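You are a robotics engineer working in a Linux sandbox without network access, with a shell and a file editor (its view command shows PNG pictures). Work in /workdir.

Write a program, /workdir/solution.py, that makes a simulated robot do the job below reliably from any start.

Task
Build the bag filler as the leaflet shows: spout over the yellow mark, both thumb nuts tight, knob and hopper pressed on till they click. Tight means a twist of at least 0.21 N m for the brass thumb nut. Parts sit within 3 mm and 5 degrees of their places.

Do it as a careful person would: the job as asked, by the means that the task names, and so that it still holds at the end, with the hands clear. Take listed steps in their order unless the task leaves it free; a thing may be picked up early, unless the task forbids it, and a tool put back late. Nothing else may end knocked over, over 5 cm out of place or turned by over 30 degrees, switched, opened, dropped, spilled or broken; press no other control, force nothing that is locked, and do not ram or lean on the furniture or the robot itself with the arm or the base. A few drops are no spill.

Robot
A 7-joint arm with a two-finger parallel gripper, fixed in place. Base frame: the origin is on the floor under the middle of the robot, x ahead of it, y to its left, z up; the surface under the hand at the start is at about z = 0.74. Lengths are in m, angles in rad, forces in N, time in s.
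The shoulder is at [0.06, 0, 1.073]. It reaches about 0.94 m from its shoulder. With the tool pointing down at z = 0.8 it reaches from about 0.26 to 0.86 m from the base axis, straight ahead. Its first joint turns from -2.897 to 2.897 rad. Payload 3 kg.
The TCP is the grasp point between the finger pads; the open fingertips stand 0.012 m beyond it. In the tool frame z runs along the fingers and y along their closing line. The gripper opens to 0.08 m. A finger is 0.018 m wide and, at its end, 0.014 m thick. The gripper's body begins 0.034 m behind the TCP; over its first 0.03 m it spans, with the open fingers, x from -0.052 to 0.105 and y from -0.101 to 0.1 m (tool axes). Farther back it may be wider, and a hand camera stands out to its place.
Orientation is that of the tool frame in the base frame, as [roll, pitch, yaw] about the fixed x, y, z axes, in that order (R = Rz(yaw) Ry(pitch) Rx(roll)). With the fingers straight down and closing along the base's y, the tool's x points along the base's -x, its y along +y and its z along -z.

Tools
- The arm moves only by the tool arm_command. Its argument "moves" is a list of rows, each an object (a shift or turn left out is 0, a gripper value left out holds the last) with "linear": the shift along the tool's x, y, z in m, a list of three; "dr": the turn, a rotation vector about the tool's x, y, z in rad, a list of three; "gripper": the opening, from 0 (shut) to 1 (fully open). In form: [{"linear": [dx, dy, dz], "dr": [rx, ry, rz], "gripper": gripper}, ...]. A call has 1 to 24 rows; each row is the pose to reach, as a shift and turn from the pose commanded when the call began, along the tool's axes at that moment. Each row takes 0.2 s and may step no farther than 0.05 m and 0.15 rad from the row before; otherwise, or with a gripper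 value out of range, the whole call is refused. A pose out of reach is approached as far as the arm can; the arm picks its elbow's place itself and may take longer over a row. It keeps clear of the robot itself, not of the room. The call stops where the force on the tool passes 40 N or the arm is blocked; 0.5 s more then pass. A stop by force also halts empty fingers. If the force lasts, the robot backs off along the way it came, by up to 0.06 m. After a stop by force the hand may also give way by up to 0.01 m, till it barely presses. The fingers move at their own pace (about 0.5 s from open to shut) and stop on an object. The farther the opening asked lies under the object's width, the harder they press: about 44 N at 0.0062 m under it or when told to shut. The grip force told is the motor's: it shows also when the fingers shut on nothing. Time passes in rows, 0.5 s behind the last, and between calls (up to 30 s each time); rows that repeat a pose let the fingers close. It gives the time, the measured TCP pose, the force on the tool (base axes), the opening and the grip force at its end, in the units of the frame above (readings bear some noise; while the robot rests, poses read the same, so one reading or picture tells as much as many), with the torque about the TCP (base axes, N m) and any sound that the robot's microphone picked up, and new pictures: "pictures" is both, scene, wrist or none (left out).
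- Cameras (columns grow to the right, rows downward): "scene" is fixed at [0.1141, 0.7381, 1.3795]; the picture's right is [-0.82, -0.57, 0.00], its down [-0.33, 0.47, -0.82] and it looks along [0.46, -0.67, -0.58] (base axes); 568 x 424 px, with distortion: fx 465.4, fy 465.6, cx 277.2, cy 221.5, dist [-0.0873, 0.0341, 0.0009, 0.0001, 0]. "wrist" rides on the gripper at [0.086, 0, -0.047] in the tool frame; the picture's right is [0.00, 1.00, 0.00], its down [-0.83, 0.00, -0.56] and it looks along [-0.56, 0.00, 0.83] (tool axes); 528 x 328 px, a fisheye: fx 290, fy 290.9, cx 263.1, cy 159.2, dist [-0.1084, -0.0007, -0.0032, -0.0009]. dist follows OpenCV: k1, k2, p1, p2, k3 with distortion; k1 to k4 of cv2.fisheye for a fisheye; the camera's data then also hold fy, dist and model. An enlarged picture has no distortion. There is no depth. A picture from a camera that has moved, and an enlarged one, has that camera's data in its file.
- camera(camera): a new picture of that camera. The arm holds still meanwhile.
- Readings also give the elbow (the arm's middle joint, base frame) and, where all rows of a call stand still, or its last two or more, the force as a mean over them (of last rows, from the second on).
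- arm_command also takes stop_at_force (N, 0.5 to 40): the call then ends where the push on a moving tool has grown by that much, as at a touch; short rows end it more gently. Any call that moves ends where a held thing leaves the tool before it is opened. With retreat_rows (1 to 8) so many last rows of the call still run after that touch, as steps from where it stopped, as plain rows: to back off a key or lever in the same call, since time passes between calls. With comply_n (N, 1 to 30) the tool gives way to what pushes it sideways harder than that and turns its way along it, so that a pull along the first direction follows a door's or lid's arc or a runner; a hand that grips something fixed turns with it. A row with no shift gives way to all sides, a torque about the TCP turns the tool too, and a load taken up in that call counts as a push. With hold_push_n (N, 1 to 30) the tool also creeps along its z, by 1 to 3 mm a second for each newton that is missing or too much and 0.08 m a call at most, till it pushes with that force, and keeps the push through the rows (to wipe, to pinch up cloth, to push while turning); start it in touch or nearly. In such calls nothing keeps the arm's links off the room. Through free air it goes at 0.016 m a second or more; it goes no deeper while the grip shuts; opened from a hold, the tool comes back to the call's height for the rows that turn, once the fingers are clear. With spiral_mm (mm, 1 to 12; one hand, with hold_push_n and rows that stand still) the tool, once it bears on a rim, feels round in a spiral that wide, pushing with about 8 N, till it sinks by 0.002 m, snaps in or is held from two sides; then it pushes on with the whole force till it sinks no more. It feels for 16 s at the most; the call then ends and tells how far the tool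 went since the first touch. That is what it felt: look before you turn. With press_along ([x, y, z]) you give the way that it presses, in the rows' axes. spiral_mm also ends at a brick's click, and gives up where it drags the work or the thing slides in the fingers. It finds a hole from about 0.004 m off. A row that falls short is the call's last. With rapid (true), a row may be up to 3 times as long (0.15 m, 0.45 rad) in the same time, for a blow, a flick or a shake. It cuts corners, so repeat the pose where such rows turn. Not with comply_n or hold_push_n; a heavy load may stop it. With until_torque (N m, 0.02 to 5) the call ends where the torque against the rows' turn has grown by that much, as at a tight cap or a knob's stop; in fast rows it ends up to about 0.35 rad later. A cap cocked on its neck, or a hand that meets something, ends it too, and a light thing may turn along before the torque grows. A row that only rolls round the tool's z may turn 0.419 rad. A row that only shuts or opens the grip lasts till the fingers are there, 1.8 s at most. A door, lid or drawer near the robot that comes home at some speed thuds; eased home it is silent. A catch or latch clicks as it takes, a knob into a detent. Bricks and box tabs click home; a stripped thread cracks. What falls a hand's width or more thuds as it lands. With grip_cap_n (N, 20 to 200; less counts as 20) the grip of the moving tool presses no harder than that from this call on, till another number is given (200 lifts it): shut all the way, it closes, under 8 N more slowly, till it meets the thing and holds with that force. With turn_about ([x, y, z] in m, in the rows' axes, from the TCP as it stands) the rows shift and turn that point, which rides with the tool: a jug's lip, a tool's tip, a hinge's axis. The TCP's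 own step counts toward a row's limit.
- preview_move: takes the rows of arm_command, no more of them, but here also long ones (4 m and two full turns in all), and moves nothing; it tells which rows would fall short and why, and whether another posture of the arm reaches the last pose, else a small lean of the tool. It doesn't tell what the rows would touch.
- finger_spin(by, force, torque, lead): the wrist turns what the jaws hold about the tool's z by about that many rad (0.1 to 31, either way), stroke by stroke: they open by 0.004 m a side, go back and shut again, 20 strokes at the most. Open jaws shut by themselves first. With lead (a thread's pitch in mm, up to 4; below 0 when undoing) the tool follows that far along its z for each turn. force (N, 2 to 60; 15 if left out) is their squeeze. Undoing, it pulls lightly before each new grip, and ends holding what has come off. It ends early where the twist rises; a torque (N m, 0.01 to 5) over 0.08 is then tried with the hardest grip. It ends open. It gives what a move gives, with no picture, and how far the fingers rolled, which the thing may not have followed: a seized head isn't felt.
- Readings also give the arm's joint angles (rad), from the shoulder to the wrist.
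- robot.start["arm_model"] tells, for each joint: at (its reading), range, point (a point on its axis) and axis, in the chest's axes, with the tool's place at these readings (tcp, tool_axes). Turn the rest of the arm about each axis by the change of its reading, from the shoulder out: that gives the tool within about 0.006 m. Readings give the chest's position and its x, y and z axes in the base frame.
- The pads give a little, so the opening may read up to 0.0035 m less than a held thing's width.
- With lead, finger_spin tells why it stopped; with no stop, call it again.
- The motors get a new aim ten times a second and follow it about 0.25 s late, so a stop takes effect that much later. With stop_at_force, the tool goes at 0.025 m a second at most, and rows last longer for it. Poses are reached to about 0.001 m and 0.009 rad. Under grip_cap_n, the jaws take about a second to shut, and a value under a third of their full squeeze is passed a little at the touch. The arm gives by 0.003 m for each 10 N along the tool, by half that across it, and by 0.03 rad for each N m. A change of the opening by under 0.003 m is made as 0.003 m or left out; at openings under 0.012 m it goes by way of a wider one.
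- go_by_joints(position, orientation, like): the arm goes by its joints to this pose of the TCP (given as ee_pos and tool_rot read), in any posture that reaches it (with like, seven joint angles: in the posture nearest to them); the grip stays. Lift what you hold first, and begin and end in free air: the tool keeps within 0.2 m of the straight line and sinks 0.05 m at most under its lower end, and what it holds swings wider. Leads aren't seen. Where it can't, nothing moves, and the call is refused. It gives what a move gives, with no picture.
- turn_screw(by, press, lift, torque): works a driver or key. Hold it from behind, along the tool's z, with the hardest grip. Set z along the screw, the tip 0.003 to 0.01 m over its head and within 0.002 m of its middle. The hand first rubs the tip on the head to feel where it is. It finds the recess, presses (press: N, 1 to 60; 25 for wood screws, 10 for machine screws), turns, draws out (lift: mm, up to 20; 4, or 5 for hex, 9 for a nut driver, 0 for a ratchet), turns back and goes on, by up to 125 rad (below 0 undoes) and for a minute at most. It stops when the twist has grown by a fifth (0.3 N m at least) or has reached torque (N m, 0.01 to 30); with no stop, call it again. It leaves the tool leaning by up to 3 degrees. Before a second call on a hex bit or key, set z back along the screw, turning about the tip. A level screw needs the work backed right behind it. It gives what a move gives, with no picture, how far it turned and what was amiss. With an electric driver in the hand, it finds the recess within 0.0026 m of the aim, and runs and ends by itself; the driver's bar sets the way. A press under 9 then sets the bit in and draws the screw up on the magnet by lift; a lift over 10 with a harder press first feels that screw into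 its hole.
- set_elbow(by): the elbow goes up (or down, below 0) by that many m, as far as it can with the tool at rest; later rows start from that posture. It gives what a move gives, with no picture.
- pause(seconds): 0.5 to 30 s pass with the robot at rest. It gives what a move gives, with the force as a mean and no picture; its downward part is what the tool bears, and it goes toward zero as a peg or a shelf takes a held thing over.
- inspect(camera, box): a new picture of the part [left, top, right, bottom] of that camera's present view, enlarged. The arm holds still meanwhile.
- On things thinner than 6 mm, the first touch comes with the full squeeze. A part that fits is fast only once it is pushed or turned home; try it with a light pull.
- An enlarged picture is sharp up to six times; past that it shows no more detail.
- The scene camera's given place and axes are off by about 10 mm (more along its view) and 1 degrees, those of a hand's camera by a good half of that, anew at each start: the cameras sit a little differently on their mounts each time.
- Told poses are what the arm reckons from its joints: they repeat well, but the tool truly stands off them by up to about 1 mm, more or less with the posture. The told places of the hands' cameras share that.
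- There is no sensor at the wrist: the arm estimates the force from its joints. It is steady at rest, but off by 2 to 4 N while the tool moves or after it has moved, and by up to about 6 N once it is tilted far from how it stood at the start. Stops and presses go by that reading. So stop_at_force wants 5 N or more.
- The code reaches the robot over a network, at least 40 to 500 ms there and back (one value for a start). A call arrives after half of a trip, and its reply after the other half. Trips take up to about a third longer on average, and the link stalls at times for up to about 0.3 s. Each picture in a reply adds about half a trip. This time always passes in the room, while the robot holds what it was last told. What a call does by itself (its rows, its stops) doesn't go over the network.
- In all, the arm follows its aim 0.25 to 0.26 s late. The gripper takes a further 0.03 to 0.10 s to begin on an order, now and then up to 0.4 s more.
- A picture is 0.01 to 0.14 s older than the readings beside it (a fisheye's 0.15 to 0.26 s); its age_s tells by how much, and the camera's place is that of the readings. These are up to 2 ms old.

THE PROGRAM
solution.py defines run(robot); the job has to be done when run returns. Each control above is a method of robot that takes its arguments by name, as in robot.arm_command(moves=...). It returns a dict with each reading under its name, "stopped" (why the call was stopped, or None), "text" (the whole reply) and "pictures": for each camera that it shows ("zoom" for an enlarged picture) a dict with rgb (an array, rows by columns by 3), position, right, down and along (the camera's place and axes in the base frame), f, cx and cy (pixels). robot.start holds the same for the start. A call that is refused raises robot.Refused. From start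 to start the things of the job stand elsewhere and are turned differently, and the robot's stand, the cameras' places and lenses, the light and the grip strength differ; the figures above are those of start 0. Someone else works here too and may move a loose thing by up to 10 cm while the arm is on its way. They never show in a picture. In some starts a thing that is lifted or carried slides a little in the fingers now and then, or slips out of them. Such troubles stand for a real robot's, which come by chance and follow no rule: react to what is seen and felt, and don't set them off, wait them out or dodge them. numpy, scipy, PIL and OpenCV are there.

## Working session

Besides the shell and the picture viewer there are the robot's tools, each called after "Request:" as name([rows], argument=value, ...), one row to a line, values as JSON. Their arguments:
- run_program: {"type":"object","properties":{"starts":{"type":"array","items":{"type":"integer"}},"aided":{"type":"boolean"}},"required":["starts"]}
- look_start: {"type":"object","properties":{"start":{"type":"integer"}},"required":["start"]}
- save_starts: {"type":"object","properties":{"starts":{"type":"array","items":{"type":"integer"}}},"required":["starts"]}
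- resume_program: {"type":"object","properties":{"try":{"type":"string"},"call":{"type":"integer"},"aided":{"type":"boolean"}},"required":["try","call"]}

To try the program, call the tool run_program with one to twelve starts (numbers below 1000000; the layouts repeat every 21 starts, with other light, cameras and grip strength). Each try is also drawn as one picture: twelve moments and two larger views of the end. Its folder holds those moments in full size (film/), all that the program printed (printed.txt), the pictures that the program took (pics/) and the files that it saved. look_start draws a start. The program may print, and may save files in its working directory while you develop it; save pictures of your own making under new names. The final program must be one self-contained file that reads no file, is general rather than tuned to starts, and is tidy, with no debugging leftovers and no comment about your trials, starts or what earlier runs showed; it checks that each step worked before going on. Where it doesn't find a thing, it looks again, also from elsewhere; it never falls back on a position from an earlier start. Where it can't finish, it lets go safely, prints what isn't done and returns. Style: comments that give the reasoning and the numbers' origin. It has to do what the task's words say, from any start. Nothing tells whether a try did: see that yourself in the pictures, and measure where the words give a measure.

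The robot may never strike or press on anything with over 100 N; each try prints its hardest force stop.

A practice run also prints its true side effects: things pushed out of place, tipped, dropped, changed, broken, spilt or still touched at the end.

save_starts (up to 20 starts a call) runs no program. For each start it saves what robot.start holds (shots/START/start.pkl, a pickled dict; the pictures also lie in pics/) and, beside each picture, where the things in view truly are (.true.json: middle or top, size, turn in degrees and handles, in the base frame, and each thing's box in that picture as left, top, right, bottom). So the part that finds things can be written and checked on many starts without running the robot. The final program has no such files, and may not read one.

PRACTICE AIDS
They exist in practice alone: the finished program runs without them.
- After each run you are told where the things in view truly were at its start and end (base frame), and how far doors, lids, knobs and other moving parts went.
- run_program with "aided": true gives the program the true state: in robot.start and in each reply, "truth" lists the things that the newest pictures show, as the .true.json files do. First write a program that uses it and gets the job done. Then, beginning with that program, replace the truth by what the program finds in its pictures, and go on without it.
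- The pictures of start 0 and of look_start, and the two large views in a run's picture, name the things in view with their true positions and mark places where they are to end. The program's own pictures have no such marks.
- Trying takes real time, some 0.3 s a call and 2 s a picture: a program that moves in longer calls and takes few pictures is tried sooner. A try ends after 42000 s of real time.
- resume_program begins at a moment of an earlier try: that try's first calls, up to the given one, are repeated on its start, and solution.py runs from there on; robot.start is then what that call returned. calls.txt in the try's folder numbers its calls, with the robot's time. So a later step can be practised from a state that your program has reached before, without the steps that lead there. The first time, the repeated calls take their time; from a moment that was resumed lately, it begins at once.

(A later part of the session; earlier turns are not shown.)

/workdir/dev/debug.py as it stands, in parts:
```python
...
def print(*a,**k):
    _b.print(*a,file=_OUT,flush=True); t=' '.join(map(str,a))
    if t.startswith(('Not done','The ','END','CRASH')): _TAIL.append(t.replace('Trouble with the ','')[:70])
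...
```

```bash
cd /workdir && cmp solution.py dev/solution_b8.txt && echo same; for d in runs/033_*; do echo "== $d"; cat $d/printed.txt; done; ls runs/033_start148; ls runs/033_start148/pics | wc -l
```

```text
same
== runs/033_start147
Trouble with the top plate: the top plate is not where it was seen.
The bag filler is built.
== runs/033_start148
Trouble with the lid: the lid slipped out of the fingers.
Trouble with the lid: the lid is not where it was seen.
Trouble with the lid: the lid is not where it was seen.
Trouble with the lid: the lid is not where it was seen.
Trouble with the lid: no lid is to be seen.
Trouble with the lid: the lid is not where it was seen.
Trouble with the lid: the lid is not where it was seen.
Trouble with the lid: the lid is not where it was seen.
Trouble with the lid: no lid is to be seen.
Trouble with the lid: the lid is not where it was seen.
Not done: lid.
== runs/033_start149
Trouble with the nut: the nut slipped out of the fingers.
The bag filler is built.
== runs/033_start150
Trouble with the spout: the spout is not where it was seen.
Trouble with the short sleeve: the fingers did not get round the short sleeve.
Trouble with the knob: the fingers did not get round the knob.
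The bag filler is built.
== runs/033_start151
The bag filler is built.
== runs/033_start152
The bag filler is built.
== runs/033_start153
Trouble with the slide: the slide slipped out of the fingers.
The bag filler is built.
== runs/033_start154
The bag filler is built.
== runs/033_start155
Trouble with the nut: the nut slipped out of the fingers.
The bag filler is built.
== runs/033_start156
The bag filler is built.
== runs/033_start157
Trouble with the spout: the spout slipped out of the fingers.
Trouble with the spout: the spout is not where it was seen.
The bag filler is built.
== runs/033_start158
The bag filler is built.
calls.txt
film
film.png
pics
printed.txt
solution.py
620
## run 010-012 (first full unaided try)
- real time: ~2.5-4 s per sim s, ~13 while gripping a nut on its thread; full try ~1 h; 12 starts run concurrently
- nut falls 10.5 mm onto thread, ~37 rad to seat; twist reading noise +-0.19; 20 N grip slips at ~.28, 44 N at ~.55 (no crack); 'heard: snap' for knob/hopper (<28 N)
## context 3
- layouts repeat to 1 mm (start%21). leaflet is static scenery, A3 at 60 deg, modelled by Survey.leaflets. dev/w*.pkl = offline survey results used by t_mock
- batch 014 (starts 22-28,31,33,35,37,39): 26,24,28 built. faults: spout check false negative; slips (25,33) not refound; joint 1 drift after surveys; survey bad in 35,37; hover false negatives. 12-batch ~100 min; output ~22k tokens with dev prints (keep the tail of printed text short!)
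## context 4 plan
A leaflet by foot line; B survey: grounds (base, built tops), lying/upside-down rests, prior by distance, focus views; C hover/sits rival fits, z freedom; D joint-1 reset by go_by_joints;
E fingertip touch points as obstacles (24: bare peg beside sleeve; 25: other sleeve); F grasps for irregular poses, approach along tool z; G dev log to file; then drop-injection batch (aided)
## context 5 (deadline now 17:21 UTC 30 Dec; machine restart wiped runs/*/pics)
dev build logs to runs/*/log.txt; dev/ed.py rep(); dev/t_fall.py = mock with fallen parts; rough_pick added
```

View /workdir/runs/033_start148/film.png

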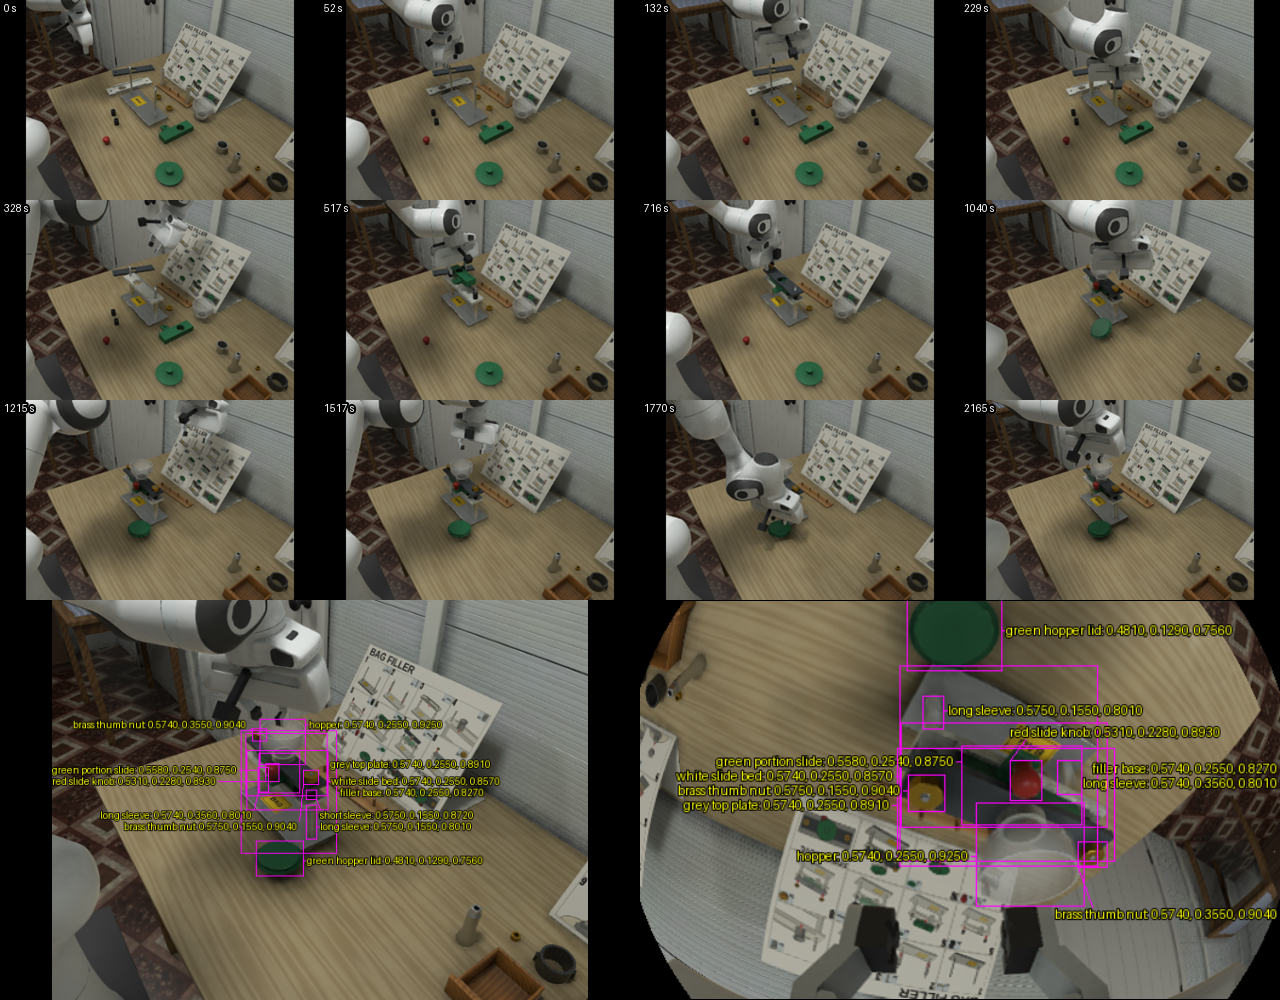

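```bash
cd /workdir
for d in runs/033_*; do cmp $d/solution.py solution.py || echo DIFF $d; done
head -3 runs/033_start151/calls.txt | cut -c1-300
grep -n -i -E "snap|click|crack|thud|torque" runs/033_start151/calls.txt | cut -c1-220 | tail -20
python3 - <<'E'
import numpy as np
# end truth as printed by the run: base(x,y,deg), then parts (x,y,z)
R={
147:((.579,.159,-89),dict(bed=(.579,.16,.857),spout=(.578,.2,.837),slide=(.563,.16,.875),top=(.578,.16,.891),lid=(.578,.159,.973),n1=(.576,.259,.904),n2=(.581,.059,.904),knob=(.536,.134,.893),hop=(.578,.16,.925))),
149:((.304,.481,-45),dict(bed=(.304,.481,.857),spout=(.276,.509,.837),slide=(.292,.47,.875),top=(.303,.48,.891),lid=(.303,.48,.973),n1=(.233,.551,.904),n2=(.375,.41,.904),knob=(.292,.432,.893),hop=(.303,.48,.925))),
150:((.509,-.161,145),dict(bed=(.509,-.162,.857),spout=(.541,-.185,.837),slide=(.519,-.149,.875),top=(.509,-.161,.891),lid=(.509,-.162,.973),n1=(.591,-.219,.904),n2=(.428,-.103,.904),knob=(.513,-.112,.893),hop=(.509,-.161,.925))),
151:((.575,.156,-89),dict(bed=(.575,.156,.857),spout=(.575,.196,.837),slide=(.559,.156,.875),top=(.575,.156,.891),lid=(.574,.156,.973),n1=(.574,.256,.904),n2=(.576,.056,.904),knob=(.532,.129,.893),hop=(.575,.156,.925))),
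152:((.573,.205,-89),dict(bed=(.573,.204,.857),spout=(.573,.244,.837),slide=(.557,.205,.875),top=(.573,.205,.891),lid=(.573,.204,.973),n1=(.571,.305,.904),n2=(.574,.105,.904),knob=(.53,.178,.893),hop=(.573,.205,.925))),
153:((.574,.305,-90),dict(bed=(.575,.306,.857),spout=(.575,.346,.837),slide=(.558,.306,.875),top=(.575,.305,.891),lid=(.575,.304,.973),n1=(.574,.405,.904),n2=(.574,.205,.904),knob=(.531,.28,.893),hop=(.575,.305,.925))),
154:((.574,.104,-92),dict(bed=(.574,.104,.857),spout=(.574,.144,.837),slide=(.557,.106,.875),top=(.573,.105,.891),lid=(.573,.105,.973),n1=(.577,.204,.904),n2=(.571,.005,.904),knob=(.529,.081,.893),hop=(.573,.105,.925))),
155:((.573,.111,-92),dict(bed=(.572,.111,.857),spout=(.574,.151,.837),slide=(.556,.113,.875),top=(.573,.112,.891),lid=(.573,.112,.973),n1=(.577,.211,.904),n2=(.569,.011,.904),knob=(.528,.088,.893),hop=(.573,.112,.925))),
156:((.638,.148,-87),dict(bed=(.638,.148,.857),spout=(.636,.188,.837),slide=(.621,.148,.875),top=(.638,.149,.891),lid=(.638,.149,.973),n1=(.634,.248,.904),n2=(.643,.049,.904),knob=(.595,.121,.893),hop=(.638,.149,.925))),
157:((.575,.205,-90),dict(bed=(.575,.205,.857),spout=(.575,.245,.837),slide=(.559,.205,.875),top=(.574,.205,.891),lid=(.575,.205,.973),n1=(.575,.305,.904),n2=(.574,.105,.904),knob=(.532,.179,.893),hop=(.574,.205,.925))),
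158:((.35,.348,-45),dict(bed=(.35,.348,.857),spout=(.322,.377,.837),slide=(.339,.337,.875),top=(.35,.348,.891),lid=(.35,.349,.973),n1=(.28,.419,.904),n2=(.421,.277,.904),knob=(.338,.299,.893),hop=(.35,.348,.925))),
}
want=dict(bed=(0,0,857),spout=(-40,0,837),slide=(0,-17,875),top=(0,0,891),lid=(0,0,973),n1=(-100,0,904),n2=(100,0,904),knob=(25.9,-43.7,893),hop=(0,0,925))
for s,((x,y,a),P) in R.items():
    a=np.radians(a);M=np.array([[np.cos(a),np.sin(a)],[-np.sin(a),np.cos(a)]])
    e={k:np.linalg.norm(np.r_[M@(np.array(p[:2])-(x,y))*1e3,p[2]*1e3]-want[k]) for k,p in P.items()}
    k=max(e,key=e.get);print(s,'worst',k,round(e[k],1),'mm')
E
```

```text
1 1.4 s arm_command
2 2.6 s arm_command
3 6.3 s arm_command
147 worst knob 1.7 mm
149 worst top 1.4 mm
150 worst slide 1.9 mm
151 worst slide 1.0 mm
152 worst spout 1.2 mm
153 worst slide 1.4 mm
154 worst knob 1.4 mm
155 worst knob 1.4 mm
156 worst knob 1.4 mm
157 worst slide 1.0 mm
158 worst slide 1.4 mm
```

View /workdir/runs/033_start150/film.png

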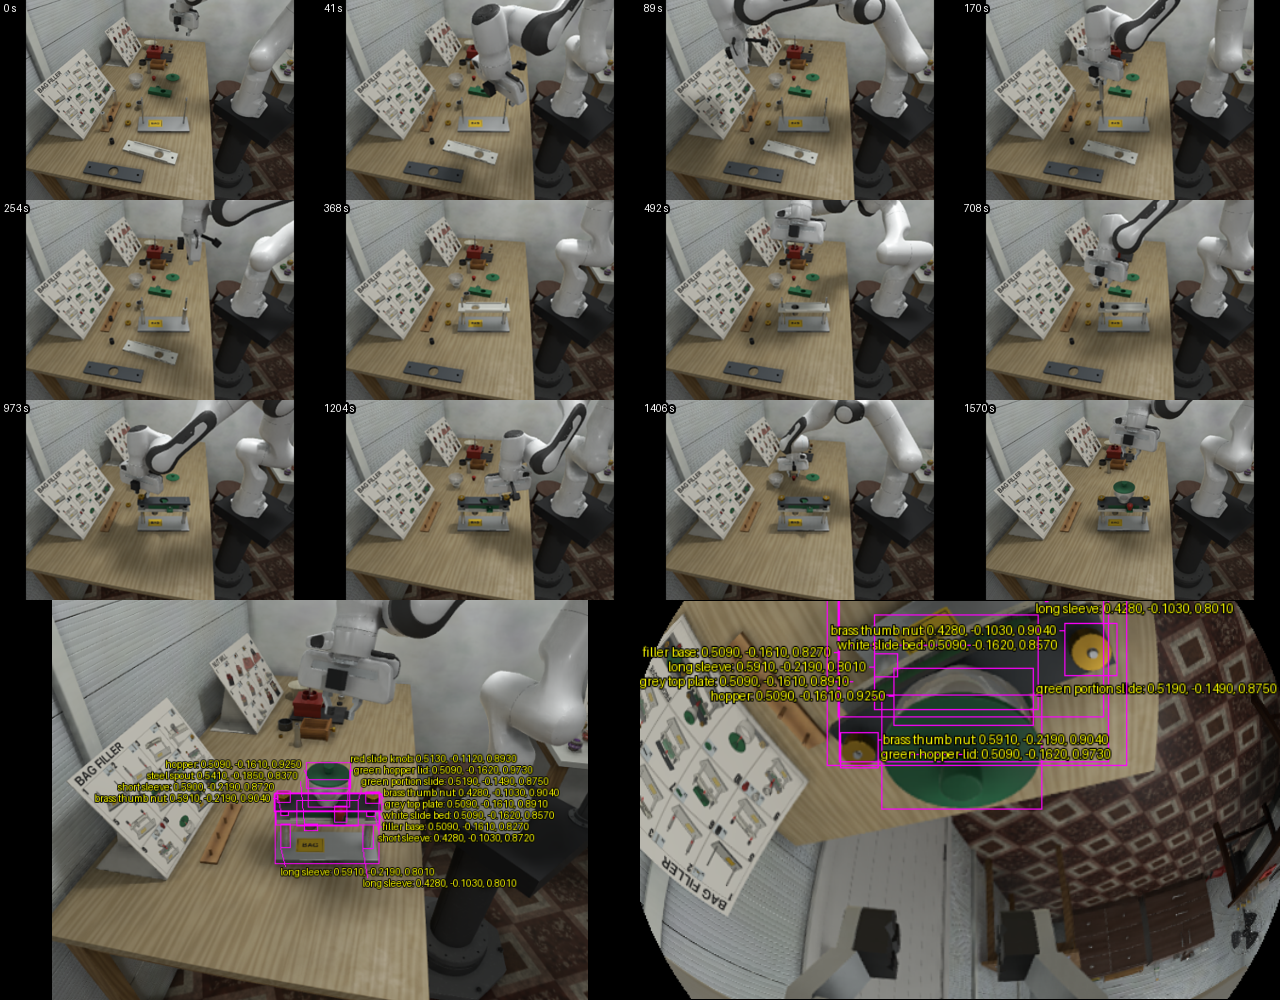

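```bash
cd /workdir && ls runs/033_start149/film; python3 - <<'E'
from PIL import Image, ImageDraw
import glob
S=[147,149,151,152,153,154,155,156,157,158]
W,H=500,373
sheet=Image.new('RGB',(W*4,H*3))
for i,s in enumerate(S):
    f=sorted(glob.glob(f'runs/033_start{s}/film/*.png')+glob.glob(f'runs/033_start{s}/film/*.jpg'))
    f=[x for x in f if 'wrist' not in x and 'end' not in x] or f
    im=Image.open(f[-1]).convert('RGB').resize((W,H),Image.LANCZOS)
    ImageDraw.Draw(im).text((5,5),str(s)+' '+f[-1].split('/')[-1],fill=(255,255,0))
    sheet.paste(im,((i%4)*W,(i//4)*H))
sheet.save('pics/ends033.png')
E
grep -n -i -E "snap|torque|twist" solution.py | cut -c1-170 | head -40
```

```text
00_0s.png
01_43s.png
02_78s.png
03_141s.png
04_204s.png
05_290s.png
06_414s.png
07_572s.png
08_814s.png
09_956s.png
10_1119s.png
11_1293s.png
7:twist is felt; knob and hopper are pressed till the click is heard.
940:def around(radius, angle, z, pitch=0.0, twist=0.0):
942:    return hand_pose((SHOULDER[0] + radius * np.cos(angle), radius * np.sin(angle), z), angle - twist, pitch)
1018:        self.clicked |= "snap" in heard or "click" in heard
1066:    def untwist(self):
1273:        for (twist, stand_off), pitch in itertools.product(((0, 18), (90, 34), (180, 18), (270, 34)), (0, -0.3, 0.3)):
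1274:            start = frame @ hand_pose((behind - stand_off * MM, 0, 0), np.radians(twist), pitch)
1443:                    arm.untwist()
1473:        twists, pitches = np.arange(-3, 5) * np.pi / 4, (pitch_of(like), -0.3, 0, 0.4)
1474:        for twist, pitch, aside, farther in itertools.product(twists, pitches, (0, -0.7, 0.7), (1, 1.35)):
1476:            cost = 0.15 * abs(twist) + 0.5 * abs(pitch - pitch_of(like)) + 0.3 * abs(aside) + 0.3 * (farther - 1)
1477:            options.append((cost, hand_pose(thing.middle(), yaw_of(like) + twist, pitch) @ shift(*-sight)))
1514:        for twist, margin in ((0, 8 * MM), (1.5, 30 * MM)):
1515:            self.travel(self.viewpoint(thing, turn(z=twist) @ like))
1550:        for twist in np.arange(-2, 4) * np.pi / 3 + 0.3:
1551:            above = level(*place[:2, 3], SURVEY_HEIGHT, azimuth(place[:3, 3]) + twist) @ shift(-0.14)
1562:        for twist, pitch, height, back in CALIBRATION_POSES:
1563:            yaw = azimuth(mark.pose[:3, 3]) + twist
1652:        twist = 0.7 * (part.kind in PLATES)
1653:        found, support = fit(views, part.shape, part.pose, spans(1.5, 1, 1.5, yaw=twist),
1654:                             spans(0.5, 0.5, 0.5, pitch=0.2, yaw=twist), frame=tool)
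1657:            spread = spans(across, 1, along, pitch=along, yaw=twist)
1663:            other, rival = fit(views, part.shape, found, spans(4, 1, 4, pitch=4, yaw=twist), frame=tool)
1764:            for twist in (np.pi / 2, 0)[:1 + (part.kind in PLATES)]:
1765:                place = level(*around(radius, angle, 0)[:3, 3], angle + twist)
2024:        The least grip slips round a seated nut before the twist can do harm, so it serves for the
2040:        def holds_against(twist):
2043:            return not arm.roll(0.9, 0.04, until_torque=twist) and "torque" in arm.reply["stopped"]
2049:            free = arm.roll(2 * half_stroke, 0.41, 0, grip_cap_n=20, until_torque=0.3)
2054:                twist = TIGHT if stroke < needed + 4 else 0.3
2055:                tight = holds_against(twist) and holds_against(twist)
```

View /workdir/pics/ends033.png

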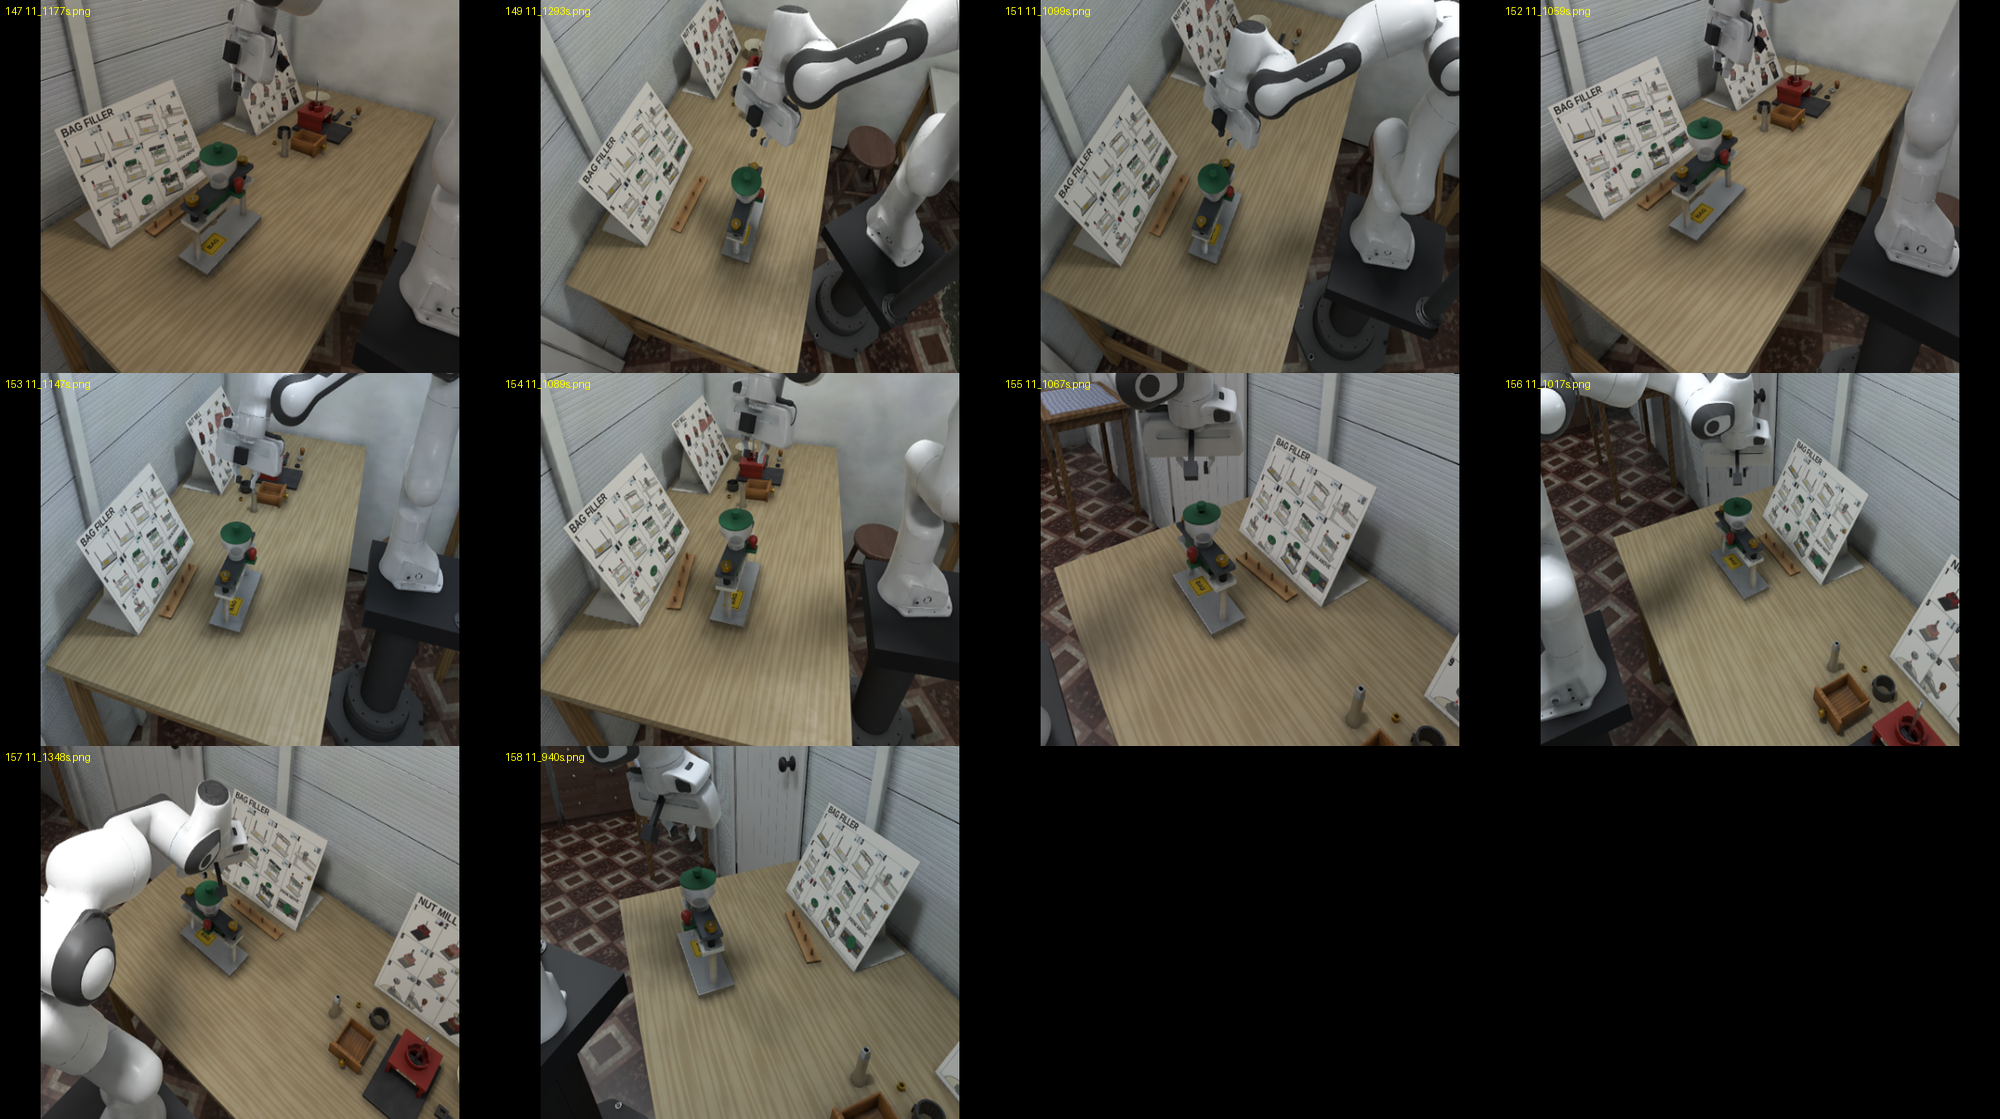

